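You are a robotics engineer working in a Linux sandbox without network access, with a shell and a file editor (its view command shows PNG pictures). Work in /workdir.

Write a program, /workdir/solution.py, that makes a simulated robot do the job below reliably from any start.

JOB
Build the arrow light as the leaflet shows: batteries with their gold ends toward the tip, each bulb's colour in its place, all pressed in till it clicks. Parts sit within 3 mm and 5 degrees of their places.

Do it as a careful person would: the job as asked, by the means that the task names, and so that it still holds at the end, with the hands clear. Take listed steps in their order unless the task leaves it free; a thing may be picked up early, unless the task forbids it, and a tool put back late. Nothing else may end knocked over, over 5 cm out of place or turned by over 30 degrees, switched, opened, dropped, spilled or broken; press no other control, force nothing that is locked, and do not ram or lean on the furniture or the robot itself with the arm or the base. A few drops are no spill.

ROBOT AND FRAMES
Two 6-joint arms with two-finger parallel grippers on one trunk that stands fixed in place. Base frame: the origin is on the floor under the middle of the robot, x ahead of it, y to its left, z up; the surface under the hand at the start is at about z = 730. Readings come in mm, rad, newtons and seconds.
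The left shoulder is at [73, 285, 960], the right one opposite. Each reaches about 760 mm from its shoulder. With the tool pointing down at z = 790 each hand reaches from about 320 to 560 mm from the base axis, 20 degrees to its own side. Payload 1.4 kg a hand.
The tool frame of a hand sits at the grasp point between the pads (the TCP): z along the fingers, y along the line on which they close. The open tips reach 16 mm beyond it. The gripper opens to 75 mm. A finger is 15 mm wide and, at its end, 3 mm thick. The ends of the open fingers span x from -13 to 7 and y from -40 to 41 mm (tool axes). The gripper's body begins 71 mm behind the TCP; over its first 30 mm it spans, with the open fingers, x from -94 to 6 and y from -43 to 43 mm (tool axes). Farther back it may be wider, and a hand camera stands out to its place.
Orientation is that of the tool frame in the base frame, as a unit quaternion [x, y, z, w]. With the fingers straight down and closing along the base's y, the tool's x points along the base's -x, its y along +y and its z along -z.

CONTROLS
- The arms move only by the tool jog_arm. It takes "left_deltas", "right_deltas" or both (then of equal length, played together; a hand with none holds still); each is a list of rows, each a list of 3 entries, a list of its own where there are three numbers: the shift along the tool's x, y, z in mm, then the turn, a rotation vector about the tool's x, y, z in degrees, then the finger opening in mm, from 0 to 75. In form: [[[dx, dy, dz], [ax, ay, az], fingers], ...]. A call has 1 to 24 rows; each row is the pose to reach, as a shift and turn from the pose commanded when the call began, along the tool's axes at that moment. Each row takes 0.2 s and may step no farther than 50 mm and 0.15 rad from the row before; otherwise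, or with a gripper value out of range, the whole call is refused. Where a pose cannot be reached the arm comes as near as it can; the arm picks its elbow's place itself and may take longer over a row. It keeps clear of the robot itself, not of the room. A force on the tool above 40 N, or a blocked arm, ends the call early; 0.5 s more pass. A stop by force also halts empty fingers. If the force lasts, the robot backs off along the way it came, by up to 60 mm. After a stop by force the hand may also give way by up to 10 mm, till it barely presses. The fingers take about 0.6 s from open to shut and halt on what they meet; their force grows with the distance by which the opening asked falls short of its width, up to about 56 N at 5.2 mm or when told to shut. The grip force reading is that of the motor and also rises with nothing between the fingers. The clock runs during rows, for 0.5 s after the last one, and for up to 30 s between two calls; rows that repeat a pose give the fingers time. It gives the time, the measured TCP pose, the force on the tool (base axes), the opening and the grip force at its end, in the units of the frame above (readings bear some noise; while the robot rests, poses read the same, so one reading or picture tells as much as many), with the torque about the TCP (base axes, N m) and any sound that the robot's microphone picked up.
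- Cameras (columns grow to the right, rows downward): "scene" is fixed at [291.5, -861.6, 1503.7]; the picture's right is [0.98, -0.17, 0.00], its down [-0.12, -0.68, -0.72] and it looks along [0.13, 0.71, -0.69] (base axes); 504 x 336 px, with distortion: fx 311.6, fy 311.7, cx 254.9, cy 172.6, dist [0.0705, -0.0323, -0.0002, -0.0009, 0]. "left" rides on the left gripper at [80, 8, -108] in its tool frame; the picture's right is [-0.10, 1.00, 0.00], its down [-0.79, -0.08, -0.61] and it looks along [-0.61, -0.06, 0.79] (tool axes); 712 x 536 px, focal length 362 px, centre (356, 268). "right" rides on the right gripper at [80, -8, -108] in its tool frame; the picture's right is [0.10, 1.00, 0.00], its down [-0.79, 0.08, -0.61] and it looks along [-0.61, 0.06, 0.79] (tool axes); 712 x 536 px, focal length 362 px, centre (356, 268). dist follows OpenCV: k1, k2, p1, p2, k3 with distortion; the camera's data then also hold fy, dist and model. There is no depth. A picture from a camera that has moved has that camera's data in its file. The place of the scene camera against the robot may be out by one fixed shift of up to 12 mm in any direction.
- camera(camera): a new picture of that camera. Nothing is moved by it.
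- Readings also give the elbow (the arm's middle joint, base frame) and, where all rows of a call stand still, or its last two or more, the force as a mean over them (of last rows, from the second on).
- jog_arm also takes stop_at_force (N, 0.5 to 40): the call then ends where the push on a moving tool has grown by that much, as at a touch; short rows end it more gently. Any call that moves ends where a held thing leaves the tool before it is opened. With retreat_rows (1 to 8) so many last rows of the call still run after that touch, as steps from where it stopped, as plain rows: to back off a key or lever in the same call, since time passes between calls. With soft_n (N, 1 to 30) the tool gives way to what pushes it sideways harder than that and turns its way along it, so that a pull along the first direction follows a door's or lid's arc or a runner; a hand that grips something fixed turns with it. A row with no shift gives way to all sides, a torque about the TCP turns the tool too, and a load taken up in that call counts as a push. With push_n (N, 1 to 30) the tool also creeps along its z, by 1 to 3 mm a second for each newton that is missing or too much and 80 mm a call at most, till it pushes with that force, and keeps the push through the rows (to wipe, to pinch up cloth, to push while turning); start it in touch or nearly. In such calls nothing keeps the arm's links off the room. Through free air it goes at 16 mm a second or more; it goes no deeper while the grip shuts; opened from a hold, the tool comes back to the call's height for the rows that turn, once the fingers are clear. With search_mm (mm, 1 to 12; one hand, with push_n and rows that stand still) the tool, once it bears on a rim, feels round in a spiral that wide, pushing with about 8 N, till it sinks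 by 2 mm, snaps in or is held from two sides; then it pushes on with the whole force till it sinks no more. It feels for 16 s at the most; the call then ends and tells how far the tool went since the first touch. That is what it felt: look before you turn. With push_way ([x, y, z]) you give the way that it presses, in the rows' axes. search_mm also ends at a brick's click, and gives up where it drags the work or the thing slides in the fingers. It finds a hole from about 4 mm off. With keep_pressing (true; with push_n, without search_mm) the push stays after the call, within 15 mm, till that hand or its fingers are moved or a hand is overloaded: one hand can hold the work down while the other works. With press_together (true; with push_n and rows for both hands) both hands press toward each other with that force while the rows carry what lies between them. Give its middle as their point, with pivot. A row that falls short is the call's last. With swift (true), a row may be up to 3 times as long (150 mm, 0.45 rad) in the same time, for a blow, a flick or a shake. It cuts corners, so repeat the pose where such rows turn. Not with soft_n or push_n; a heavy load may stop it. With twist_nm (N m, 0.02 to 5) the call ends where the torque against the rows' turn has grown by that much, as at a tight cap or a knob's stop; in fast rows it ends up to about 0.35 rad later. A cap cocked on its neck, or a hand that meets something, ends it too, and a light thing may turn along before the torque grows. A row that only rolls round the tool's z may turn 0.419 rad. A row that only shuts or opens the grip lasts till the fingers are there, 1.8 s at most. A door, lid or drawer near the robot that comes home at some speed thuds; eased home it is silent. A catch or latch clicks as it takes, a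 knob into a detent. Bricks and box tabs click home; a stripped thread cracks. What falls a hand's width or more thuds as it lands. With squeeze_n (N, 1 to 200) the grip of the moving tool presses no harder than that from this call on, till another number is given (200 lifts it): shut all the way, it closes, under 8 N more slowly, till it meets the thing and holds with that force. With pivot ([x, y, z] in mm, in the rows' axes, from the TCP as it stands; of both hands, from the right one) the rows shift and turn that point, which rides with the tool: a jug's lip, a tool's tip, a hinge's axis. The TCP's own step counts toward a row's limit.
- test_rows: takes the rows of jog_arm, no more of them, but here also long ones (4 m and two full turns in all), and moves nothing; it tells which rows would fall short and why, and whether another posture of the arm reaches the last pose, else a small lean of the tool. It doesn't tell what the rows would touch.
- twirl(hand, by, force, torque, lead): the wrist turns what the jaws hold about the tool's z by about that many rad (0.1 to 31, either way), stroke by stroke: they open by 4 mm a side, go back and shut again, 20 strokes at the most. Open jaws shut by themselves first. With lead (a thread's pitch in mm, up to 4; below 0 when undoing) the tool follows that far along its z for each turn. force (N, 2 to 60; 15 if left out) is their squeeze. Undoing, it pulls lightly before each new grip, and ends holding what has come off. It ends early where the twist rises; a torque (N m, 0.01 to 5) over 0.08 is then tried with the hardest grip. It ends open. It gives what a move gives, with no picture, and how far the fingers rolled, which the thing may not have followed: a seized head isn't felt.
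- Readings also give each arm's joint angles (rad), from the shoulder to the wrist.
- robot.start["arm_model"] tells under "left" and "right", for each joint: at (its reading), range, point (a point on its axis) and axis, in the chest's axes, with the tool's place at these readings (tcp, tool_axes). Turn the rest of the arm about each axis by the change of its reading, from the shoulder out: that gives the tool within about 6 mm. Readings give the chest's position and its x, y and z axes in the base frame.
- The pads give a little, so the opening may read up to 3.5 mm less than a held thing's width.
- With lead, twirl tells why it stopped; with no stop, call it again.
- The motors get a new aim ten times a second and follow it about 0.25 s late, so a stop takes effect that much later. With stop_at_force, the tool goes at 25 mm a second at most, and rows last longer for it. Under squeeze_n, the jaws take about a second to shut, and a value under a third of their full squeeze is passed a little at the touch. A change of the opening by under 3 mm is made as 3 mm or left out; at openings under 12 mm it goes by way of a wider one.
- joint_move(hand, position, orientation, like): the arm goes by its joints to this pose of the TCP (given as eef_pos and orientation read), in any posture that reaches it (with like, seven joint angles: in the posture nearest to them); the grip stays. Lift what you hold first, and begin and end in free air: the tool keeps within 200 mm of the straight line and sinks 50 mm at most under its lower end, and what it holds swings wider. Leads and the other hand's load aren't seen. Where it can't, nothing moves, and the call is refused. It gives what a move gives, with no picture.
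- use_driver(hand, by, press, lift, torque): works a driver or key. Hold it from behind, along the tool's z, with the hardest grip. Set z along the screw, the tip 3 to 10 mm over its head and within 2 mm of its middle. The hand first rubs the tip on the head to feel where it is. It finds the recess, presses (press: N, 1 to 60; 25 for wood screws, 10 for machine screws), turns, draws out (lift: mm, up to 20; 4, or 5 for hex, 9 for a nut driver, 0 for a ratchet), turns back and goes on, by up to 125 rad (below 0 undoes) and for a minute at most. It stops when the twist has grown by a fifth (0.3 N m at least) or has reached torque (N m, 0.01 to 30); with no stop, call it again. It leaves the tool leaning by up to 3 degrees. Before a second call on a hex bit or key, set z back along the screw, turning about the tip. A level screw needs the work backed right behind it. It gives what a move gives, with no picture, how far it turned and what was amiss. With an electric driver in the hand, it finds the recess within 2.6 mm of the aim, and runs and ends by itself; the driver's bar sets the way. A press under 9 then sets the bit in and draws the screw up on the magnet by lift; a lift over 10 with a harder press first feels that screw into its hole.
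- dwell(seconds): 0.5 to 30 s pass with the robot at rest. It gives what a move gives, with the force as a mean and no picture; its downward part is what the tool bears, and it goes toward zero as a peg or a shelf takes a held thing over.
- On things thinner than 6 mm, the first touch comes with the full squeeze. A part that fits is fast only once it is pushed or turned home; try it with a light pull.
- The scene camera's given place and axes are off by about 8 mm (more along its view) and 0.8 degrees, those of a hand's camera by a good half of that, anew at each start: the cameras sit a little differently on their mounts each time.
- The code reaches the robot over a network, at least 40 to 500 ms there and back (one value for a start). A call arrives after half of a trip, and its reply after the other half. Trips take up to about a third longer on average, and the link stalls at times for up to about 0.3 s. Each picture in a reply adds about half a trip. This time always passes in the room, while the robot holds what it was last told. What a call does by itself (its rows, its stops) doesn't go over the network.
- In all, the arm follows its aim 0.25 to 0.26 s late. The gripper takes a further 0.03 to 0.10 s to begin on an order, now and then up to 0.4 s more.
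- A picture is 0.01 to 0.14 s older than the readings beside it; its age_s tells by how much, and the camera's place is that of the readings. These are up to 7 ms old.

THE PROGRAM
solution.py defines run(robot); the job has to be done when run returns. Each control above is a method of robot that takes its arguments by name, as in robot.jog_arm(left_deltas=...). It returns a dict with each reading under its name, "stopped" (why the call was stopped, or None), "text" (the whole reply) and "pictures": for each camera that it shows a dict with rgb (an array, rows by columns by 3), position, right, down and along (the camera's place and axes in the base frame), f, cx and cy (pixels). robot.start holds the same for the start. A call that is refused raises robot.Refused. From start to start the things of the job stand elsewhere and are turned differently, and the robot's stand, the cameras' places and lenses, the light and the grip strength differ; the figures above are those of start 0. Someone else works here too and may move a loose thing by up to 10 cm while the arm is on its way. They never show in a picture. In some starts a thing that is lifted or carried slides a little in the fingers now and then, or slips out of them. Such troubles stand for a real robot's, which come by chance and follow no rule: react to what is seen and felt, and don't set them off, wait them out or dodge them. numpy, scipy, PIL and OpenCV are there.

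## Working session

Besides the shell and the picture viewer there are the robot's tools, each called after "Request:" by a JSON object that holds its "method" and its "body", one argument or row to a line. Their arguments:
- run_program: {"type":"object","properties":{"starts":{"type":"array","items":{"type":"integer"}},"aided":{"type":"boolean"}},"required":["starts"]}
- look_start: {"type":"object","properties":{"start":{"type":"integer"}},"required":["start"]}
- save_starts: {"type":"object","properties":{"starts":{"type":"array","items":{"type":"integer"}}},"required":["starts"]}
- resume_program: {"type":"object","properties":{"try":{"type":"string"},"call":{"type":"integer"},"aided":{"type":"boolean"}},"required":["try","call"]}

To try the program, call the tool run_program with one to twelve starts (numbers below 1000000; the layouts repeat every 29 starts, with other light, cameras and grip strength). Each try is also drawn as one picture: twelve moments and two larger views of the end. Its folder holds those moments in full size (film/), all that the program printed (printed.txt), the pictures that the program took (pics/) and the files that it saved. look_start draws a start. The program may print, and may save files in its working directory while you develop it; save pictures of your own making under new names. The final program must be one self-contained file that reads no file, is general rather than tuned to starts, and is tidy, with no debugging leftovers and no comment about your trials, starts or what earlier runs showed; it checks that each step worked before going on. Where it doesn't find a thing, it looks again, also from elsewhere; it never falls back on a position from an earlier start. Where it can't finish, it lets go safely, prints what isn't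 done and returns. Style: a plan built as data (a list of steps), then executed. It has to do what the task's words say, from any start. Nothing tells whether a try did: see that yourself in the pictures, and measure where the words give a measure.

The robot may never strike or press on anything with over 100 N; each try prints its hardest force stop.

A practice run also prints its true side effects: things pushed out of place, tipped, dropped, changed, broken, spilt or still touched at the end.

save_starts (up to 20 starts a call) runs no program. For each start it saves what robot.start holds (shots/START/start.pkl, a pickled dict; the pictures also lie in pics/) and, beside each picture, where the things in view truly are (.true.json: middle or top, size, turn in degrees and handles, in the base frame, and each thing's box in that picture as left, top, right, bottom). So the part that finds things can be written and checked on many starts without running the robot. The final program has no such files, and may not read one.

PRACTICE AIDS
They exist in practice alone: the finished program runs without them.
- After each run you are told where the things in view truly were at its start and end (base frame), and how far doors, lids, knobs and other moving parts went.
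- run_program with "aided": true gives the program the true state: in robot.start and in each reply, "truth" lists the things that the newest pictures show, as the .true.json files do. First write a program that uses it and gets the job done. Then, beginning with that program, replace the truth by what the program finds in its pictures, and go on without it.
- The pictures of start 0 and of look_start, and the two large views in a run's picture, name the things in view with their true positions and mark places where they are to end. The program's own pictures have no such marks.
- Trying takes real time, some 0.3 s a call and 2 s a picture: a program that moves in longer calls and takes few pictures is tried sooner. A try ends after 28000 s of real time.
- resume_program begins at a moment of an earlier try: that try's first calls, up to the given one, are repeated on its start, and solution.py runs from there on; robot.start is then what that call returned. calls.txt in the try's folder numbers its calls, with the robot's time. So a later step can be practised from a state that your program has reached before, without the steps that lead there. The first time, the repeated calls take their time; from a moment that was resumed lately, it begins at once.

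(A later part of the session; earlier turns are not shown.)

```bash
cd /workdir && sed -n 1,243p src/vis.py; sed -n 1,47p src/shapes.py; sed -n 63,122p src/shapes.py
```

```text
# ---------------------------------------------------------------- pictures and outline fitting

def ring(r, z, n=32, at=(0, 0)):
    a = (np.arange(n) + .5) * 2 * np.pi / n
    return np.c_[at[0] + r * np.cos(a), at[1] + r * np.sin(a), np.full(n, float(z))]


def inset(poly, d):
    """The counter-clockwise polygon with every side moved inward by d."""
    t = unit(np.roll(poly, -1, 0) - poly)
    n = np.c_[-t[:, 1], t[:, 0]]
    m = np.roll(n, 1, 0)
    return poly + d * (n + m) / (1 + (n * m).sum(1, keepdims=True))


def at_height(poly, z):
    return np.c_[poly, np.full(len(poly), float(z))]


class Shape:
    """Edge samples of a rigid thing, with the convex solids that may hide them.

    Each sample has a point, a tangent, a direction toward the side on which its colour channel is
    the higher one (zero where that depends on the light) and the channel's number."""

    def __init__(self):
        self.rows = np.zeros((0, 10))
        self.planes, self.blocks = np.zeros((0, 14, 4)), []

    def line(self, a, b, side, channel, step=5.):
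        a, b = np.array(a, float), np.array(b, float)
        n = max(1, int(round(np.linalg.norm(b - a) / step)))
        P = a + (b - a) * ((np.arange(n) + .5) / n)[:, None]
        self.rows = np.vstack([self.rows, np.c_[P, np.tile(np.r_[unit(b - a), side, channel], (n, 1))]])

    def outline(self, poly, z, inward, channel, step=5.):
        P = at_height(poly, z)
        for a, b in zip(P, np.roll(P, -1, 0)):
            self.line(a, b, inward * np.cross([0, 0, 1], unit(b - a)), channel, step)

    def circle(self, at, r, z, inward, channel, n=16):
        out = ring(1, 0, n)
        self.rows = np.vstack([self.rows, np.c_[ring(r, z, n, at), np.cross([0, 0, 1], out), -inward * out, np.full(n, channel)]])

    def prism(self, poly, z0, z1):
        t = unit(np.roll(poly, -1, 0) - poly)
        n = np.c_[t[:, 1], -t[:, 0], np.zeros(len(t))]
        planes = np.vstack([np.c_[n, (n[:, :2] * poly).sum(1)], [0, 0, -1, -z0]] + [[0, 0, 1, z1]] * (13 - len(t)))
        self.planes = np.concatenate([self.planes, planes[None]])
        self.blocks.append(at_height(poly, z1))

    def post(self, at, r, z0, z1):
        self.prism(ring(r, 0, 12, at)[:, :2], z0, z1)

    def wall(self, poly, thick, z0, z1):
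        inner = inset(poly, thick)
        for i in range(len(poly)):
            self.prism(np.array([poly[i - 1], poly[i], inner[i], inner[i - 1]]), z0, z1)

    def hidden(self, P, eye):
        """Which of the points are behind a solid, seen from eye (all in the thing's frame)."""
        if not len(self.planes) or not len(P):
            return np.zeros(len(P), bool)
        n, d = self.planes[..., :3], self.planes[..., 3] - .25
        rate = np.einsum('mkj,nj->nmk', n, P - eye)
        t = (d - n @ eye) / np.where(np.abs(rate) < 1e-9, 1e-9, rate)
        enter = np.where(rate <= -1e-9, t, -np.inf).max(2)
        leave = np.where(rate > -1e-9, t, np.inf).min(2)
        return ((enter < leave) & (enter < 1) & (leave > 0)).any(1)

    def samples(self, view, T):
        """Visible samples as (points, normals in the picture, signed flags, channels); T: thing to camera."""
        P, t, side, channel = self.rows[:, :3], self.rows[:, 3:6], self.rows[:, 6:9], self.rows[:, 9].astype(int)
        px = view.pixels(apply(T, P))
        along = view.pixels(apply(T, P + .5 * t)) - px
        normal = unit(np.c_[-along[:, 1], along[:, 0]])
        sign = ((view.pixels(apply(T, P + .5 * side)) - px) * normal).sum(1)
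        normal[sign < 0] *= -1
        ok = view.free(px) & (apply(T, P)[:, 2] > 40) & (np.linalg.norm(along, axis=1) > .1)
        ok[ok] = ~self.hidden(P[ok], inv(T)[:3, 3])
        return P[ok], normal[ok], np.abs(sign[ok]) > 1e-6, channel[ok]


class Slab:
    """The silhouette of an upright slab with that outline."""

    def __init__(self, outline, height):
        self.outline, self.height = outline, height

    def samples(self, view, T):
        shape, eye = Shape(), inv(T)[:3, 3]
        shape.wall(self.outline, 3, 0, self.height)
        for a, b in zip(self.outline, np.roll(self.outline, -1, 0)):
            inward = np.cross([0, 0, 1], unit([*(b - a), 0]))
            z = self.height * ((eye[:2] - a) @ inward[:2] > 0)
            shape.line((*a, z), (*b, z), inward, GREY, 8.)
        return shape.samples(view, T)


GREY, TEAL, RED, YELLOW, BLUE, ANY = range(6)
TABLE_COLOUR = np.array([163., 167, 181])
COLOURS = {  # ranges of hue, saturation and value
    'red': (340, 375, .5, 1, 40, 999), 'yellow': (42, 68, .43, 1, 50, 999), 'blue': (195, 222, .45, 1, 40, 999),
    'navy': (222, 245, .33, 1, 25, 999), 'gold': (25, 48, .64, 1, 40, 999), 'teal': (150, 197, .2, 1, 25, 999),
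    'pink': (335, 375, .2, 1, 60, 999), 'wood': (20, 48, .13, .6, 90, 999), 'dark': (0, 360, 0, .5, 0, 85), 'dim': (0, 360, 0, .5, 0, 122),
    'white': (0, 360, 0, .06, 140, 999), 'table': (200, 260, .045, .22, 100, 999)}


class View:
    """One picture, balanced so that the table has its usual colour.

    cover is a shape that may hide other things, with the camera's pose in its frame."""

    def __init__(self, picture, white):
        self.f, self.centre = picture['f'], np.array([picture['cx'], picture['cy']]) - .5
        self.mask = np.ones(picture['rgb'].shape[:2], bool)
        self.im = cv2.GaussianBlur(picture['rgb'].astype(np.float32), (0, 0), .7) * np.float32(TABLE_COLOUR / white)
        self.camera, self.tool, self.classes, self.cover = np.eye(4), np.eye(4), None, None

    def colour(self, name):
        """Where the picture shows that colour."""
        if self.classes is None:
            h, s, v = cv2.cvtColor(self.im, cv2.COLOR_RGB2HSV).transpose(2, 0, 1)
            self.classes = {name: ((h - h0) % 360 <= h1 - h0) & (s >= s0) & (s <= s1) & (v >= v0) & (v <= v1)
                            for name, (h0, h1, s0, s1, v0, v1) in COLOURS.items()}
        return self.classes[name] & self.mask

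    def without(self, things):
        """The view with those things, given as (blocks, pose), left out."""
        covered, rest = np.zeros(self.mask.shape, np.uint8), copy.copy(self)
        for X in (apply(inv(self.camera) @ T, block) for blocks, T in things for block in blocks):
            if X[:, 2].min() > 20:
                cv2.fillConvexPoly(covered, cv2.convexHull(np.round(np.clip(self.pixels(X), -2000, 2000)).astype(np.int32)), 1)
        rest.mask = self.mask & (cv2.dilate(covered, np.ones((7, 7), np.uint8)) == 0)
        return rest

    def from_tool(self, mount, opening):
        """The view with the tool's frame in place of the base's."""
        view = copy.copy(self)
        view.camera, view.mask = mount, finger_mask(self, mount, opening, 3)
        return view

    def hides(self, T, P):
        """Which points of a thing the cover hides; T: thing to camera."""
        if self.cover is None or np.linalg.norm((self.cover[1] @ T)[:3, 3]) > 180:
            return np.zeros(len(P), bool)
        solid, eye = self.cover
        return solid.hidden(apply(eye @ T, P), eye[:3, 3])

    def samples(self, shape, T):
        found = shape.samples(self, T)
        shown = ~self.hides(T, found[0])
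        return tuple(column[shown] for column in found)

    def distance(self, X):
        return np.linalg.norm(X - self.camera[:3, 3])

    def sees(self, X):
        """The pixels of points of the base frame."""
        return self.pixels(apply(inv(self.camera), X))

    def on_level(self, px, z):
        """Where the pixels' rays meet the level z."""
        way = self.rays(px) @ self.camera[:3, :3].T
        return self.camera[:3, 3] + way * (z - self.camera[2, 3]) / np.minimum(way[..., 2:], -1e-3)

    def pixels(self, X):
        return X[..., :2] / np.maximum(X[..., 2:], 1.) * self.f + self.centre

    def rays(self, px):
        px = np.asarray(px, float)
        return np.concatenate([(px - self.centre) / self.f, np.ones(px.shape[:-1] + (1,))], -1)

    def free(self, px):
        h, w = self.mask.shape
        i = np.round(np.clip(px, -1, 9999)).astype(int)
        ok = (i[:, 0] > 3) & (i[:, 1] > 3) & (i[:, 0] < w - 4) & (i[:, 1] < h - 4)
        ok[ok] = self.mask[i[ok, 1], i[ok, 0]]
        return ok

    def edges(self, px, normal, signed, channel, reach):
        """Offsets (pixels along the normals) and strengths of the best edges near px."""
        s = np.arange(-reach - 1, reach + 1.01, .5)
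        tangent = np.c_[-normal[:, 1], normal[:, 0]]
        strip = 0
        for k in (-1., 0., 1.):
            at = ((px + k * tangent)[:, None] + s[None, :, None] * normal[:, None]).astype(np.float32)
            strip = strip + cv2.remap(self.im, at[..., 0], at[..., 1], cv2.INTER_LINEAR, borderMode=cv2.BORDER_REPLICATE) / 3
        slope = strip[:, 2:] - strip[:, :-2]
        mix = np.array([[.33, .34, .33], [-1, .7, .3], [1, -.6, -.4], [.4, .6, -1], [-.8, -.2, 1], [0, 0, 0]])
        g = np.einsum('nsc,nc->ns', slope, mix[channel])
        g = np.where(signed[:, None], g, np.abs(g))
        g = np.where((channel == ANY)[:, None], np.linalg.norm(slope, axis=2) / 1.5, g)
        mid, s = g[:, 1:-1], s[2:-2]
        peak = (mid >= g[:, :-2]) & (mid > g[:, 2:]) & (mid > 2.5)
        score = np.where(peak, np.minimum(np.abs(mid), 40) ** .5 * np.exp(-.5 * (s / (.8 * reach)) ** 2), 0)
        k, i = score.argmax(1), np.arange(len(px))
        a, b, c = g[i, k], g[i, k + 1], g[i, k + 2]
        return s[k] + .25 * (a - c) / np.minimum(a - 2 * b + c, -1e-6), np.where(score[i, k] > 0, b, 0)


def edge_equations(view, shape, T, reach):
    """Normal equations for nudging T (thing to camera) onto the picture's edges, and each sample's hit."""
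    P, normal, signed, channel = view.samples(shape, T)
    if len(P) < 4:
        return np.zeros((6, 6)), np.zeros(6), np.zeros(0, bool)
    X = apply(T, P)
    off, strength = view.edges(view.pixels(X), normal, signed, channel, reach)
    grad = np.c_[normal, -(normal * X[:, :2]).sum(1) / X[:, 2]] * (view.f / X[:, 2:]) @ T[:3, :3]
    J = np.c_[np.cross(P, grad), grad]
    w = np.minimum(strength / 12, 1) / (1 + (off / (.3 * reach)) ** 2) ** 2
    return (J.T * w) @ J, (J.T * w) @ off, (strength > 0) & (np.abs(off) < 1.2)


def fit(sights, shape, T, doubt, reaches=(8, 8, 5, 5, 3, 3, 2, 2)):
    """Fits a thing's pose to the edges in sights, a list of (view, pose of its camera).

    doubt is the inverse covariance of the first guess T. Gives the pose, the share and the number of
    samples that lie on edges, and what the pictures alone say as an inverse covariance."""
    first = T
    for reach in reaches:
        parts = [edge_equations(view, shape, inv(C) @ T, reach) for view, C in sights]
        H, g = sum(p[0] for p in parts), sum(p[1] for p in parts)
        T = nudge(T, np.linalg.solve(H + doubt, 1.3 * g + doubt @ gap(T, first)))
    hits = np.concatenate([p[2] for p in parts])
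    return T, hits.mean() if len(hits) else 0., int(hits.sum()), H


def spread(turn, shift):
    """Inverse covariance from the spreads of the turn (degrees) and of the shift (mm)."""
    return np.diag(np.r_[np.radians(turn) * np.ones(3), shift * np.ones(3)] ** -2.)


def outer_spread(T, turns, shifts):
    """The same for a thing at T, with the spreads given about and along the axes of T's outer frame."""
    R = np.kron(np.eye(2), T[:3, :3])
    return R.T @ spread(turns, shifts) @ R


def lathe(profile, n=32):
    return np.vstack([ring(r, z, n) for r, z in profile])


# ---------------------------------------------------------------- the kit (mm; x toward the arrow's tip)

ARROW = np.array([[-142.5, -55], [27.5, -55], [27.5, -100], [142.5, 0], [27.5, 100], [27.5, 55], [-142.5, 55]])
SOCKETS = [(u, v) for u in (-114.5, -64.5, -14.5) for v in (33, -33)] + [(49.5, 52), (49.5, -52), (105.5, 0)]
CRADLES = [(-93.5, 0), (-35.5, 0)]
SHAFT = (52.5, 0)
PEGS = [(-99.5, 0), (-29.5, 0)]
HOLDERS = [(-110 + 55 * i, -80) for i in range(5)] + [(-82.5 + 55 * i, -28) for i in range(4)]
CASE_RIM, SOCKET_TOP, FACE_PLATE, FACE_RIM, BOARD_TOP, HOLDER_TOP = 34., 42., 4., 18., 9., 23.6


def oblong(at, half_x, half_y):
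    return np.array(at) + np.array([[-1, -1], [1, -1], [1, 1], [-1, 1]]) * [half_x, half_y]


def add_sockets(shape):
    for at in SOCKETS:
        shape.circle(at, 6., SOCKET_TOP - .55, -1, GREY)
        shape.circle(at, 9.55, SOCKET_TOP, 1, GREY)
        shape.post(at, 9.5, 0, SOCKET_TOP - .6)


def add_face(shape, z):
    shape.wall(ARROW, 3, z, z + FACE_RIM)
    shape.prism(ARROW[[0, 1, 5, 6]], z, z + FACE_PLATE)
    shape.prism(ARROW[2:5], z, z + FACE_PLATE)
    shape.outline(ARROW, z + FACE_RIM, 1, TEAL)
    shape.outline(inset(ARROW, 3), z + FACE_RIM, -1, GREY)
    shape.outline(ARROW, z, 1, TEAL)


def case_shape():
    shape = Shape()
    shape.wall(ARROW, 3, 0, CASE_RIM)
    shape.outline(ARROW, CASE_RIM, 0, GREY)
    shape.outline(inset(ARROW, 3), CASE_RIM, -1, GREY)
    shape.outline(ARROW, .8, -1, GREY)
    add_sockets(shape)
    shape.circle(SHAFT, 8, 38.3, 1, GREY)
    shape.post(SHAFT, 8, 0, 38)
    shape.blocks += [ring(3, 48, 8, SHAFT), at_height(ARROW[[0, 1, 5, 6]], 10)]
    for u, _ in CRADLES:  # the bed, the end contacts and the clips
        shape.blocks += [at_height(oblong((u, 0), 18, 4.5), 14)] + [at_height(oblong((u + du, 0), .7, 4.5), 28) for du in (-26.5, 26.5)]
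        shape.blocks += [at_height(oblong((u + du, dv), 3, 1.5), 20) for du in (-13, 13) for dv in (-9.2, 9.2)]
    return shape


    return shape


def board_shape():
    shape = Shape()
    shape.outline(oblong((0, 0), 145, 110), BOARD_TOP, 1, YELLOW, 7.)
    for at in HOLDERS:
        shape.circle(at, 6.3, HOLDER_TOP, -1, GREY)
        shape.circle(at, 10.9, HOLDER_TOP, 0, GREY)
        shape.post(at, 10.9, 0, HOLDER_TOP - .2)
    shape.blocks += [at_height(oblong((0, 0), 145, 110), BOARD_TOP)] + [ring(3.5, 16, 8, (u, 30)) for u in (50, 120)]
    shape.blocks += [at_height(oblong((u, 30), 16, 11), 20) for u in (-100, -25)]
    return shape


GLOBE = [(5.6, -14), (8.1, -12.9), (10.3, -11), (12, -7.4), (12.75, -4), (12.85, 0), (12.65, 4), (11.8, 7.4),
         (10.1, 10.2), (7.9, 12.3), (5, 13.7), (.5, 14.5)]
STEM = [(4.4, -32.5), (5.6, -31.3), (5.6, -14)]
STEM_BLOCKS = [lathe([(5.6, z - 6), (5.6, z)], 12) for z in (-14, -20, -26)]
BATTERY = [(7, -25), (7, 24)]
KNOB = [(10.55, -10), (10.55, 7), (9.7, 9.6)]
LETTERS = [(-34.5, -7.5, -34.5, 7.5, 1.6), (-21.9, -7.5, -18, 3, 1.55), (-10.4, -7.5, -14.2, 3, 1.55), (-5.05, -7.5, -5.05, 7.5, 1.6),
           (5.6, -7.5, 1.9, -1.8, 1.55), (9, 6.55, 21, 6.55, 1.25), (15.1, -7.5, 15.1, 5, 1.6), (29.4, -7.5, 29.4, -1.5, 1.6),
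           (27.7, 2, 24.3, 7.3, 1.5), (31.1, 2, 34.5, 7.3, 1.5), (-32.5, 6.55, -27.5, 6.55, 1.25), (-3, 6.55, 2, 6.55, 1.25)]


def plaque_shape():
    shape = Shape()
    for s in (-1, 1):
        shape.line((-47, 14 * s, 7), (47, 14 * s, 7), (0, 0, 0), ANY, 4.)
        shape.line((52 * s, -9, 7), (52 * s, 9, 7), (0, 0, 0), ANY, 2.)
        for x0, y0, x1, y1, half in LETTERS:
            side = s * np.cross([0, 0, 1], unit([x1 - x0, y1 - y0, 0]))
            shape.line((x0, y0, 7) - half * side, (x1, y1, 7) - half * side, side, RED, 2.)
    shape.blocks = [np.vstack([at_height(oblong((x, 0), 13, 14), z) for z in (-7, 7)]) for x in (-39, -13, 13, 39)]
    return shape


def knob_shape():
    ends = Shape()
    ends.circle((0, 0), 7.3, 10, 1, GREY, 24)
    ends.circle((0, 0), 3.9, -10, -1, GREY, 24)
    ends.post((0, 0), 9.7, -9.9, 9.9)
    return Body([(lathe(KNOB), GREY, -1)], edges=ends)


COLOUR_CHANNEL = {'red': RED, 'yellow': YELLOW, 'blue': BLUE}
SHAPES = {'battery': Body([(lathe([(7, 10), BATTERY[1]]), YELLOW, 1), (lathe([BATTERY[0], (7, 10)]), BLUE, 1)], 10),
          'face': face_shape(), 'plaque': plaque_shape(), 'knob': knob_shape(),
          **{kind: Body([(lathe(GLOBE), channel, 1), (lathe(STEM), ANY, 0)], -14) for kind, channel in COLOUR_CHANNEL.items()}}
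GLOBES = {kind: Body([(lathe(GLOBE), channel, 1)]) for kind, channel in COLOUR_CHANNEL.items()}
FACE_BOARD = [at_height(oblong((0, 0), 155, 115), BOARD_TOP), at_height(oblong((0, 0), 125, 50), 21)]
CASE_FOOT = at_height(np.vstack([a + np.outer(np.linspace(0, 1, 14), b - a) * size + a * (size - 1)
                                 for a, b in zip(ARROW, np.roll(ARROW, -1, 0)) for size in (1, .66, .33)]), 3)
ROUND = ('battery', 'knob', *COLOUR_CHANNEL)
LYING = {'battery': pose(ry(90), (0, 0, 7)), 'plaque': pose(p=(0, 0, 7)), 'knob': pose(p=(0, 0, 10)),
         **{kind: pose(ry(75), (0, 0, 12.9)) for kind in COLOUR_CHANNEL}}
FEET = {'battery': [(0, 0, z) for z in (0, -12, 12, -23, 23)], 'knob': [(0, 0, 0)],
        'plaque': [(0, 0, 0)] + [(x, y, 0) for x in (-48, -24, 0, 24, 48) for y in (-11, 11)],
        **{kind: [(0, 0, z) for z in (0, -18, -24, -30)] for kind in COLOUR_CHANNEL}}
```

```bash
cd /workdir && cat cfg.py && grep -n "PEGS" -r src/ && wc -l src/*.py && cat b.sh f.sh && awk 'length>140 {print FILENAME": "FNR": "length}' src/*.py
```

```text
last=3
resume='/workdir/runs/042_start82/c3.pkl'
src/shapes.py:7:PEGS = [(-99.5, 0), (-29.5, 0)]
   247 src/arm.py
   135 src/cal.py
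   115 src/dev.py
   852 src/job.py
   139 src/kin.py
   258 src/parts.py
   248 src/plan.py
   178 src/see.py
   122 src/shapes.py
   309 src/vis.py
  2603 total
#!/bin/bash
cd /workdir; for f in kin vis shapes cal arm see parts plan job; do [ -f src/$f.py ] && { cat src/$f.py; echo; echo; }; done > solution.py
cat src/dev.py $@ >> solution.py; python3 -m py_compile solution.py
#!/bin/bash
# final build
cd /workdir; python3 - <<'PY'
parts=[open(f'src/{n}.py').read().strip('\n') for n in 'kin vis shapes cal arm see parts plan job'.split()]
open('solution.py','w').write('\n\n\n'.join(parts)+'\n')
PY
src/cal.py: 49: 143
src/dev.py: 8: 196
src/dev.py: 21: 182
src/dev.py: 29: 185
src/dev.py: 50: 167
src/dev.py: 56: 144
src/dev.py: 67: 194
src/dev.py: 68: 147
src/dev.py: 71: 141
src/dev.py: 73: 222
src/dev.py: 77: 143
src/job.py: 50: 144
src/job.py: 384: 142
src/job.py: 445: 141
src/job.py: 623: 164
src/parts.py: 136: 141
src/parts.py: 156: 144
src/plan.py: 24: 158
src/plan.py: 86: 150
src/plan.py: 89: 153
src/plan.py: 94: 153
src/plan.py: 97: 161
src/plan.py: 103: 149
```

```bash
cd /workdir && cat src/job.py
```

```text
# ---------------------------------------------------------------- the plan

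Step = namedtuple('Step', 'name kind seat')
Step.__doc__ = """One thing to do. seat is the part's pose in the case once it is pressed in."""


def bulb(colour, where, u, v):
    return Step(f'{colour} bulb {where}', colour, pose(p=(u, v, 59.5)))


PLAN = [
    Step('case', 'case', None),
    Step('battery at the tail', 'battery', pose(ry(90), (*CRADLES[0], 21))),
    Step('battery in the middle', 'battery', pose(ry(90), (*CRADLES[1], 21))),
    Step('face', 'face', pose(p=(0, 0, CASE_RIM))),
    Step('knob', 'knob', pose(p=(*SHAFT, 48))),
    Step('plaque', 'plaque', pose(p=(-64.5, 0, 45))),
    bulb('red', 'at the tail', -114.5, -33),
    bulb('red', 'at the neck', -14.5, 33),
    bulb('red', 'on the wing', 49.5, -52),
    bulb('yellow', 'right of the plaque', -64.5, -33),
    bulb('yellow', 'left of the plaque', -64.5, 33),
    bulb('yellow', 'at the tip', 105.5, 0),
    bulb('blue', 'at the tail', -114.5, 33),
    bulb('blue', 'at the neck', -14.5, -33),
    bulb('blue', 'on the wing', 49.5, 52)]

Fitting = namedtuple('Fitting', 'hands hover entry rest tip span doubt top straddle force presses', defaults=(0, 0, (1, 1), 0, 0, 0, 0))
Fitting.__doc__ = """How a kind of part goes in. hover, entry and rest are heights over its seat: for a last look, where it meets
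its place, and where it lies till pressed. It meets its place tip below its middle and up to span beside it;
doubt tells how far the pictures may be out there, along the case and across it.
The fingers press on it top above its middle, straddle apart, at first with no more than force, and at most presses times."""
FITTINGS = {
    'battery': Fitting(('right', 'left'), 50, 14, 6, span=25, doubt=(1.8, .5), top=5.7, straddle=8, force=20, presses=2),
    'face': Fitting(('left',), 40, 8, 0, span=100),
    'knob': Fitting(('left', 'right'), 38, 10.5, 1, tip=10, top=10, straddle=4, force=30, presses=5),
    'plaque': Fitting(('right', 'left'), 35, 8, 1, tip=7, span=35, doubt=(1.8, .6), top=7, straddle=12, force=30, presses=4),
    **{kind: Fitting(('right', 'left'), 37, 15, 1, tip=32.5, top=14.3, straddle=4, force=30, presses=5) for kind in COLOUR_CHANNEL}}
PROBES = combinations(np.linspace(-4, 4, 33), np.linspace(-4, 4, 33)).T
FORCES = (6, 11, 16, 20, 24, 27, 30, 33, 36, 39, 43)
WEIGHTS = {'case': 7.4, 'face': 2.6}
CARRY_HEIGHTS = {'case': 92, 'face': 78}
USUAL_GRIPS = {'battery': pose(ry(-90), (PAD_MIDDLE, 0, 10)), 'knob': pose(ry(180), (PAD_MIDDLE, 0, 9)),
               'plaque': pose(ry(180), (PAD_MIDDLE, 0, 10)), **{kind: pose(ry(224), (PAD_MIDDLE, 0, 7)) for kind in COLOUR_CHANNEL}}
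SURROUNDINGS = np.vstack([ring(r, 0, 12) for r in (4, 25, 48, 85)])
SURROUNDINGS_WEIGHT = np.repeat([9, 9, 3, .3], 12)
FINGERTIPS, FLEX = np.array([1., 0, 15.5]), .27
ROUNDS = {  # where each hand looks first: place, distance and turn of the hand
    'left': [(400, 430, 400, -30), (520, 330, 330, 60), (560, 120, 400, -60), (450, 0, 380, 0)],
    'right': [(380, -480, 400, 30), (500, -300, 330, 90), (640, -250, 400, 0), (480, -280, 330, -90), (540, -60, 400, 60), (380, -100, 400, 0)]}
Held = namedtuple('Held', 'part hold G')


def pressings(step, C):
    """The tool's poses, with their costs, from which the fingertips press the step's part into the case at C."""
    fitting = FITTINGS[step.kind]
    yaw, lean = combinations(range(0, 360, 180 if step.kind == 'battery' else 15), (0, -10, 10, 20))
    top = (C @ step.seat)[:3, 3] + (fitting.rest + fitting.top) * UP
    return pinned(C[:3, :3] @ down(yaw, lean), FINGERTIPS, top), (lean / 10) ** 2


def likeliest(doubt, misses):
    """The shift in the case's axes at which a part is most likely to go in, when it did not at the misses."""
    play = np.clip(1 / np.array(doubt), .8, 1.6)
    odds = np.exp(-.5 * ((PROBES / doubt) ** 2).sum(1))
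    for miss in misses:
        odds *= 1 - .7 * np.exp(-.5 * (((PROBES - miss) / play) ** 2).sum(1))
    return PROBES[odds.argmax()]


def arrow(C, steps):
    """The case at C with the steps' parts in it, as (blocks, pose)."""
    closed = any(step.kind == 'face' for step in steps)
    return [((CLOSED if closed else LARGE['case'][0]).blocks, C)] + [
        (SHAPES[step.kind].blocks, C @ step.seat) for step in steps if step.kind in LYING]


def cover(steps):
    """The case with the steps' parts in it, as a shape that hides what is behind it."""
    shape = closed_shape() if PLAN[3] in steps else case_shape()
    for blocks, seat in arrow(np.eye(4), steps)[1:]:
        X = apply(seat, np.vstack(blocks))
        shape.prism(oblong(seat[:2, 3], *np.ptp(X[:, :2], axis=0) / 2), X[:, 2].min(), X[:, 2].max())
    return shape


def working_poses():
    """For all putting in and pressing: the hands that may do it, the tool's poses in the case's frame, and their costs."""
    home, found = pose(p=(400, 0, TABLE)), []
    for i, step in enumerate(PLAN):
        if step.kind in LYING:
            ground, fitting = Ground(arrow(home, PLAN[:i])), FITTINGS[step.kind]
            G, flips = USUAL_GRIPS[step.kind], (0, 180) if step.kind in ('battery', 'plaque') else (0,)
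            inserts = [placings(step.kind, raised(home @ step.seat, fitting.rest), pose(rz(flip) @ G[:3, :3], G[:3, 3])) for flip in flips]
            for (tools, cost), opening, hands in ((map(np.concatenate, zip(*inserts)), HOLDS[step.kind][0].width + 7, fitting.hands[:1]),
                                                  (pressings(step, home), fitting.straddle, fitting.hands)):
                room = np.array([ground.room(X) for X in apply(tools, hand_points(opening))])
                cost = np.where(room < 0, np.inf, cost + 6 / np.maximum(room, 1))
                good = np.flatnonzero(cost < cost.min() + 3)
                good = good[::len(good) // 30 + 1]
                found.append((hands, inv(home) @ tools[good], cost[good] - cost.min()))
    return found


# ---------------------------------------------------------------- doing the job

class Job:
    """Knows where everything is, and works through the steps."""

    def __init__(self, robot):
        self.sight = Sight()
        self.cal = self.sight.cal
        self.arms = {hand: Arm(robot, hand, self.cal) for hand in SIDE}
        self.arm, self.held, self.face_board, self.bare, self.site = self.arms['right'], None, None, None, None
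        self.loose, self.placed, self.clicked = [], [], []
        self.working_poses, self.cover = working_poses(), cover([])

    # ------------------------------------------------------------ knowing where things are

    @property
    def case(self):
        return self.cal.thing('case')

    def furniture(self, case=True):
        things = arrow(self.case, self.placed) if case and 'case' in self.cal.height else []
        things += [(LARGE['board'][0].blocks, self.cal.thing('board'))] if 'board' in self.cal.height else []
        return things + ([] if self.face_board is None else [(FACE_BOARD, self.face_board)])

    def ground(self, without=None, case=True):
        return Ground(self.furniture(case) + [(SHAPES[part.kind].blocks, part.T) for part in self.loose if part is not without])

    def use(self, hand):
        """Gives that arm, with the other one out of the way."""
        if self.arm.hand != hand:
            self.arm.travel(REST[self.arm.hand])
            self.arm = self.arms[hand]
            self.arm.sure = False
        return self.arm

    def look(self):
        """Takes a picture, and follows the case and the bulb board in it."""
        view = self.sight.view(self.arm.hand, self.arm.picture())
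        rest, behind_face = view.without(self.fitted()), self.held is not None and self.held.part.kind == 'face'
        if behind_face:
            rest.mask &= cv2.dilate(view.colour('teal').astype(np.uint8), np.ones((5, 5), np.uint8)) == 0
        elif self.held:
            rest = rest.without([(self.blocks(self.held.part.kind), view.tool @ self.held.G)])
        for name in ('case', 'board'):
            self.sight.track(rest, name, 35 if self.held and name == 'case' else 70)
        self.sight.aim(view)
        if 'case' in self.cal.height and not behind_face:
            view.cover = self.cover, inv(self.case) @ view.camera
        return view

    def fitted(self):
        return arrow(self.case, self.placed)[1:] if self.placed else []

    @staticmethod
    def blocks(kind):
        return (LARGE['case'][0] if kind == 'case' else SHAPES[kind]).blocks

    def look_at(self, target, distance, **how):
        self.arm.travel(self.arm.viewpoint(target, distance, **how))
        return self.look()

    def sweep(self, hands):
        """Views of the table from all the places that the hands can look from."""
        for (distance, spin), hand in itertools.product(((330, 0), (260, 60), (280, -60)), hands):
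            for x, y in [(330, 60), (520, 60), (660, 200), (500, 260), (330, 260), (230, 350), (380, 480), (560, 480)]:
                try:
                    self.use(hand)
                    yield self.look_at((x, y * SIDE[hand], TABLE), distance, spin=spin * SIDE[hand])
                except Failed:
                    continue

    def note_parts(self, view, around=None):
        """Brings the list of loose parts up to date from the view, or its part round a place; gives those that it shows."""
        def wanted(X, radius=110):
            return around is None or np.linalg.norm((X - around)[:2]) < radius

        def in_full_view(part):
            return view.distance(part.place) < 340 and view.free(view.sees(part.place + ring(20, 0, 6))).all()

        view = view.without(self.fitted())
        found = find_parts(view, {step.kind for step in PLAN[1:] if step not in self.placed}, Ground(self.furniture()), wanted)
        gone = [old for old in self.loose if any(old.overlaps(new) and in_full_view(new) for new in found)
                or (around is not None and wanted(old.place, 85) and in_full_view(old))]
        self.loose = distinct(found + [old for old in self.loose if old not in gone])
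        return [part for part in found if part in self.loose]

    def survey(self):
        """Looks over the table with both hands, which also calibrates them."""
        views = []
        for hand, names in (('left', ('face', 'case')), ('right', ('board', 'case'))):
            arm, shots = self.use(hand), []
            for x, y, distance, spin in ROUNDS[hand]:
                arm.travel(arm.viewpoint((x, y, TABLE), distance, spin))
                shots.append(arm.picture())
            views += self.sight.survey(hand, shots, names)
        if 'face' in self.cal.height:
            self.face_board = raised(self.cal.thing('face'), TABLE - self.cal.height['face'])
        self.bare = bare_table(views)
        for view in views:
            self.note_parts(view)

    def find_case(self):
        """Looks at the case, wherever it is now."""
        if 'case' in self.cal.height:
            for distance, spin in ((290, None), (380, 45), (380, -45)):
                if 'case' in self.look_at(self.case[:3, 3] + 30 * UP, distance, spin=spin).found:
                    return
        if not any('case' in view.found for view in self.sweep([self.arm.hand] if self.held else ['right', 'left'])):
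            raise Lost('the case is not to be seen')

    def find(self, kind):
        """A loose part of that kind, just seen from close by."""
        hands = FITTINGS[kind].hands
        views = self.sweep(hands)
        while True:
            known = [part for part in self.loose if part.kind == kind]
            if known:
                part = min(known, key=lambda p: (len(p.snags), -p.score))
                away = {hand: np.linalg.norm(part.place[:2] - [60, 300 * SIDE[hand]]) for hand in hands}
                self.use(hands[0] if away[hands[0]] < 560 else min(hands, key=away.get))
                if part := self.inspect(part):
                    return part
            elif view := next(views, None):
                self.note_parts(view)
            else:
                raise Lost(f'no {kind} is to be seen')

    def inspect(self, part):
        """The part as seen from close by, or None if it is not there."""
        self.loose.remove(part)
        unlike = None
        for distance in (320, 380) if part.kind == 'face' else (215, 260):
            view = self.look_at(part.place, distance, unlike=unlike)
            same = [new for new in self.note_parts(view, part.place) if new.kind == part.kind]
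            if same:
                new = min(same, key=lambda p: np.linalg.norm(p.place - part.place))
                new.snags = part.snags
                return new
            unlike = unit(part.place - view.camera[:3, 3])
        return None

    # ------------------------------------------------------------ taking, carrying and letting go

    def close_on(self, part, grasp):
        """Goes down on the part from above, grips it and checks the grip."""
        arm, hold = self.arm, grasp.hold
        dip = max(0, TABLE + 1 - lowest(grasp.tool, hold.opening))
        arm.reach(backed(raised(grasp.tool, dip), 24), 8)
        arm.reach(raised(grasp.tool, dip), 5)
        if self.height_over(grasp.tool) > 6.5 + dip:
            raise Failed(f'the fingers did not get down round the {part.kind}')
        if dip > .5:
            arm.move(raised(grasp.tool, -1.5), 3)
        arm.grip(0)
        self.held = Held(part, hold, pinched(part.kind, hold, inv(arm.pose) @ part.T))
        self.check_grip()

    def lift(self):
        arm, (part, _, G) = self.arm, self.held
        arm.bear([apply(G, block) for block in self.blocks(part.kind)], WEIGHTS.get(part.kind, 0), apply(G, (-12, 0, 0)))
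        self.loose = [other for other in self.loose if other is not part]
        arm.move(raised(arm.pose, 45), 6)

    def gripping(self):
        width = self.held.hold.width
        return max(width - 5, 1.2) < self.arm.width < width + 4

    def check_grip(self):
        if not self.gripping():
            raise Failed(f'the {self.held.part.kind} is not in the fingers')

    def feel(self, view, first=False):
        """Measures in the view how the part sits in the fingers; first tells that they have only just taken it."""
        self.check_grip()
        part, hold, G = self.held
        view = view.from_tool(self.cal.mount(view.hand), self.arm.width)
        self.held = Held(part, hold, in_hand(view, part.kind, G, first))

    def let_go(self):
        """Opens the fingers and takes them up clear of the part."""
        arm = self.arm
        arm.grip(min(max(arm.width + 8, 12), 75))
        arm.bear()
        self.held, clear = None, raised(arm.pose, 40)
        arm.move(clear, 7)
        if (lack := clear[2, 3] - arm.pose[2, 3]) > 5:
            arm.move(raised(clear, lack), 7)

    def way_for(self, arm, kind, P, Q, G):
        """The tool's poses on a way along which the arm can carry a large thing from P to Q, or None."""
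        for way in carry_ways(P, Q, TABLE + CARRY_HEIGHTS[kind]):
< truncated lines 296-563 >
...iled(f'no way to take the {part.kind}')

    def set_aside(self, step=None):
        """Lays the part down in the open, if possible so that the next grasp takes it to the step's place."""
        arm, (part, hold, G) = self.arm, self.held
        if part.kind in WEIGHTS:
            rests = self.face_rests(part) if part.kind == 'face' else []
            part.T = next((Q for Q in rests if self.way_for(arm, 'face', arm.pose @ G, Q, G) is not None), part.T)
            self.bring(raised(part.T @ inv(G), 30))
            self.put_down(part.T @ inv(G))
            self.loose += [part] if part.kind == 'face' else []
            return
        ground, opening = self.ground(), hold.width + 8
        x, y, yaw = combinations(range(250, 431, 30), SIDE[arm.hand] * np.arange(130, 491, 40), range(0, 360, 20))
        spots = pose(rz(yaw), np.c_[x, y, np.full(len(x), TABLE)])
        crowding = (ground.heights(apply(spots, SURROUNDINGS))[-1] > TABLE) @ SURROUNDINGS_WEIGHT
        usual = (spots @ LYING[part.kind]) @ inv(USUAL_GRIPS[part.kind])
        bare = self.bare[tuple(np.round((np.c_[x, y] - GRID[0, 0]) / 5).astype(int).T)]
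        cost = crowding + np.minimum(strain(arm, usual, 45), 6) + np.abs(x - 330) / 100 + np.abs(np.abs(y) - 300) / 200
        cost += np.maximum(80 - bare, 0) ** 2 / 200
        options, (tools, tilted) = [], layings(part.kind, G, opening)
        for i in np.argsort(cost)[:700]:
            P = spots[i] @ LYING[part.kind]
            if best := cheapest(feasible(arm, ground, spots[i] @ tools, tilted, opening, 45, 0), 3):
                onward = step and step.kind == part.kind and self.direct_grasp(arm, ground, step, Part(part.kind, P), 3)
                options.append((cost[i] + best[0] + (onward.cost if onward else 30), best[1], P))
                if len(options) > 60 or sum(option[0] < 30 for option in options) > 8:
                    break
        if not options:
            raise Failed(f'nowhere to lay the {part.kind}')
        _, tool, P = cheapest(options, len(options))
        arm.travel(raised(tool, 35))
        self.feel(self.look())
        self.put_down(grounded(pinned(tool[:3, :3], self.held.G[:3, 3], P[:3, 3]), part.kind, self.held.G, opening))
        self.loose.append(Part(part.kind, P, 1000))

    def intruder(self, step):
        """A loose part that lies on the step's place, seen from close by, or None."""
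        if step.kind != 'face':
            seat = apply(self.case @ step.seat, FEET[step.kind])
        else:
            seat = apply(self.case, CASE_FOOT)
        for part in list(self.loose):
            if part.kind != 'face' and np.linalg.norm((seat - part.place)[:, :2], axis=1).min() < 24 and (part := self.inspect(part)):
                return part
        return None

    def fetch(self, step):
        """Ends with the step's place free and a part for it in the hand, held so that it can go in."""
        for k in range(5):
            part = self.intruder(step) or self.find(step.kind)
            if self.pick_up(step if part.kind == step.kind else None, part, k == 0):
                return
            self.set_aside(step)
        raise Failed(f'the {step.kind} does not lie right')

    def look_past_face(self, tool):
        """Looks at the case from beside that pose of the tool, since the face hides it from there."""
        across = unit(turn(tool[:3, :3], self.held.G[:3, 3] * [0, 1, 0]) * [1, 1, 0])
        for beside in pose(p=np.outer((95, 65, -60), across) + 25 * UP) @ tool:
            if np.isfinite(strain(self.arm, beside)) and self.way_for(self.arm, 'face', self.arm.pose @ self.held.G, beside @ self.held.G, self.held.G) is not None:
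                self.bring(beside)
                if 'case' in self.look().found:
                    return
        self.find_case()

    def line_up(self, step):
        """Hovers over the part's place till case and part are seen as expected; gives the tool's pose at rest."""
        fitting, last, searched = FITTINGS[step.kind], None, step.kind == 'face'
        for looks in range(6):
            ground = self.ground()
            best = next(filter(None, (self.placing(self.arm, ground, step, self.held.G, tilt) for tilt in either_way(2.5, 5))), None)
            if best is None:
                raise Failed(f'the {step.kind} cannot go in as it is held')
            tool = best[1]
            if last is not None and np.linalg.norm(gap(last, tool) * [40, 40, 40, 1, 1, 1]) < 8:
                return tool
            if step.kind == 'face' and looks == 0:
                self.look_past_face(raised(tool, fitting.hover))
                continue
            last = tool
            self.bring(raised(tool, fitting.hover - fitting.rest))
            view = self.look()
            self.feel(view)
            if 'case' not in view.found and not searched:
                self.find_case()
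                last, searched = None, True
        raise Failed(f'the {step.kind} does not line up')

    def height_over(self, tool):
        """How far the hand is above that pose, allowing for the arm's give."""
        return self.arm.pose[2, 3] - tool[2, 3] + FLEX * max(self.arm.force[2], 0)

    def lower(self, step, tool, search):
        """Lowers the part lightly toward its rest, feeling round on a rim if told to search; gives the height that is left."""
        arm, depth = self.arm, FITTINGS[step.kind].entry - FITTINGS[step.kind].rest
        arm.descend(tool, depth + 6, depth - 7)
        if self.height_over(tool) < depth - 3:
            arm.move(raised(tool, -2), 4)
        if search and self.height_over(tool) > depth / 2:
            arm.push(9, search_mm=5)
            arm.ease()
        self.cal.loosen('case', .3, 1)
        return self.height_over(tool)

    def tip_and_goal(self, step):
        """Where in the tool the held part's tip is, and where in the room it is to rest."""
        fitting = FITTINGS[step.kind]
        return apply(self.held.G, -fitting.tip * UP), apply(self.case @ step.seat, -fitting.tip * UP) + fitting.rest * UP

    def miss(self, step):
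        """Looks how the held part is off its place at rest: the shift of its tip, and its turn as a vector in degrees."""
        fitting, view = FITTINGS[step.kind], self.look()
        self.feel(view)
        camera = self.case @ inv(view.found['case']) if 'case' in view.found else view.camera
        P, rest = camera @ inv(self.cal.mount(view.hand)) @ self.held.G, raised(self.case @ step.seat, fitting.rest)
        tip = apply(P, -fitting.tip * UP)
        shift, sight = tip - apply(rest, -fitting.tip * UP), unit(tip - camera[:3, 3])
        if not fitting.span:  # a narrow part's distance is known better from the rim that it stands on
            shift[:2] += sight[:2] * np.clip((fitting.entry - fitting.rest - shift[2]) / sight[2], -2.5, 2.5)
        swing = onto(rest[:3, 2], P[:3, 2]) if step.kind in ROUND else P[:3, :3] @ rest[:3, :3].T
        return shift, Rot.from_matrix(swing).as_rotvec(degrees=True)

    def put_in(self, step):
        """Puts the held part in its place and lets go. Where it lands on a rim, a look shows which way to correct."""
        arm, fitting, tool = self.arm, FITTINGS[step.kind], self.line_up(step)
        depth, clicks, blocked = fitting.entry - fitting.rest, arm.clicks, 0
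        heights, misses, stray = [], [], np.zeros(3)
        for k in range(1, 19):
            aim, search = arm.joints(tool), k % 6 == 0
            felt = self.lower(step, tool, search)
            shift, swing = self.miss(step)
            aside, tilt = np.linalg.norm(shift[:2]), np.linalg.norm(swing[:2])
            height = (felt + shift[2]) / 2 + .8 * fitting.span * np.radians(tilt)
            rim = np.clip(np.median(heights), depth, depth + 4) if heights and fitting.presses else depth
            if arm.clicks > clicks or (height < rim - .4 * depth and aside < 6 and tilt < 12):
                self.placed.append(step)
                self.clicked += [step] * (arm.clicks > clicks)
                self.sight.close(step.kind == 'face' or self.sight.closed)
                arm.ease()
                return self.let_go()
            heights.append(height)
            blocked += felt > depth + 5
            if blocked == 3:
                break
            if search or aside > 6 or tilt > 8:
                arm.move(raised(arm.pose, 22), 5)
                tool = self.line_up(step)
            else:
                tool, gain = arm.at(aim), .5 if misses else 1
                tip, goal = self.tip_and_goal(step)
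                stray += gain * (shift - (apply(tool, tip) - goal) - stray) * [1, 1, 0]
                tool = pose(rz(-gain * swing[2]) @ tool[:3, :3], tool[:3, 3])
                misses.append(shift[:2] @ self.case[:2, :2])
            tip, goal = self.tip_and_goal(step)
            tool = pinned(tool[:3, :3], tip, goal + self.case[:3, :2] @ likeliest(fitting.doubt, misses) - stray)
        arm.move(raised(arm.pose, 22), 5)
        raise Failed(f'the {step.kind} does not go in')

    def shows(self, view, step):
        """Whether the view shows the step's part in its place."""
        if step.kind == 'face':
            return 'case' in view.found
        others = [(SHAPES[other.kind].blocks, self.case @ other.seat) for other in self.placed
                  if other is not step and other.kind in COLOUR_CHANNEL]
        rest = 0 if step in self.clicked else FITTINGS[step.kind].rest
        return is_at(view.without(others), step.kind, raised(self.case @ step.seat, rest))

    def in_place(self, step):
        """Whether the step's part is seen in its place, from one of three sides."""
        return any(self.shows(self.look_at((self.case @ step.seat)[:3, 3], distance + 90 * (step.kind == 'face'), spin=spin), step)
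                   for distance, spin in ((200, None), (230, 60), (230, -60)))

    def confirm(self, step):
        if not self.in_place(step):
            self.disown(step)
            raise Failed(f'the {step.name} is not in its place')

    def disown(self, step):
        """Counts the step's part as loose again."""
        self.placed.remove(step)
        self.clicked = [other for other in self.clicked if other is not step]
        self.sight.close(PLAN[3] in self.placed)
        self.loose.append(Part(step.kind, raised(self.case @ step.seat, 8), 1000))

    def pressing(self, step, tried):
        """The hand and the tool's pose with which to press the step's part; the pose is unlike those tried before."""
        fitting, ground = FITTINGS[step.kind], Ground(arrow(self.case, [other for other in self.placed if other is not step]))
        tools, cost = pressings(step, self.case)
        for arm in map(self.arms.get, fitting.hands):
            extra = .5 * np.abs(arm.joints(tools) - arm.q).max(1) + shunned(tools, tried) / 4
            if best := cheapest(feasible(arm, ground, tools, cost + extra, fitting.straddle, 30, 0)):
                return arm.hand, best[1]
        raise Failed(f'no way to press the {step.kind}')

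    def press_home(self, step, tried):
        """Presses on the part, harder and harder, till it clicks; gives the tool's pose."""
        fitting, seen = FITTINGS[step.kind], False
        for _ in range(3):
            C, (hand, tool) = self.case, self.pressing(step, tried)
            arm = self.use(hand)
            arm.travel(raised(tool, 30))
            arm.grip(fitting.straddle)
            view = self.look()
            if 'case' not in view.found:
                self.find_case()
            elif seen := np.linalg.norm((self.case - C)[:3, 3]) < 10:
                break
        if not seen:
            raise Failed('the case is not to be seen')
        tool, clicks = self.case @ inv(C) @ tool, arm.clicks
        if not self.shows(view, step):
            self.confirm(step)
            arm.travel(raised(tool, 30))
        arm.reach(raised(tool, 9), 5)
        arm.move(raised(tool, 1), 3)
        for force in FORCES[:np.searchsorted(FORCES, fitting.force + 5 * len(tried), 'right')]:
            if arm.press(tool, FINGERTIPS, force) or arm.clicks > clicks or not -7 < self.height_over(tool) < 6 + force / 5:
                break
        self.clicked += [step] * (arm.clicks > clicks)
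        arm.ease()
        arm.move(raised(arm.pose, 30), 7)
        self.cal.loosen('case', .3, 1)
        return tool

    # ------------------------------------------------------------ the steps

    def attempt(self, step, again):
        if step.kind == 'case':
            if not self.sight.white:
                self.survey()
            return self.place_case()
        if step not in self.placed:
            if again:
                seat = (self.case @ step.seat)[:3, 3]
                self.note_parts(self.look_at(seat, 260), seat)
            if again and step.kind == 'face':
                self.find('face')
            if self.badly_placed(step):
                self.place_case()
            self.fetch(step)
            self.put_in(step)
        tried = []
        while step not in self.clicked and len(tried) < FITTINGS[step.kind].presses:
            tried.append(self.press_home(step, tried))
        self.confirm(step)
        if step.kind != 'face' and step not in self.clicked:
            self.disown(step)
            raise Failed(f'the {step.name} does not click')

    def do(self, step):
        """Tries the step till it has worked; tells whether it has."""
        patience, self.cover = 10, cover(self.placed)
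        while patience > 0:
            try:
                self.attempt(step, patience < 10)
                return True
            except Failed as trouble:
                print(f'{step.name}: {trouble}')
                patience -= 5 if isinstance(trouble, Lost) else 1
                self.recover()
        return False

    def review(self):
        """Looks over what is built; gives the steps whose parts are no longer in their places."""
        self.cover = cover([step for step in self.placed if step.kind == 'face'])
        try:
            view = self.look_at(self.case[:3, 3], 400)
            return [step for step in self.placed if step.kind != 'battery' and not (self.shows(view, step) or self.in_place(step))]
        except Failed as trouble:
            print(f'last look: {trouble}')
            return []

    def finish(self):
        """Takes the working hand well clear; the other one is at rest already."""
        arm = self.arm
        arm.sure = False
        try:
            arm.travel(arm.viewpoint(self.case[:3, 3], 400) if self.placed else REST[arm.hand])
        except Failed as trouble:
            print(f'The {arm.hand} hand did not get clear: {trouble}')


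def run(robot):
    job = Job(robot)
    done = list(itertools.takewhile(job.do, PLAN))
    undone = job.review() if job.placed else []
    job.finish()
    left = [step.name for step in PLAN if step in undone or step not in done]
    print('Not done: ' + ', '.join(left) if left else 'The arrow light is built.')
```

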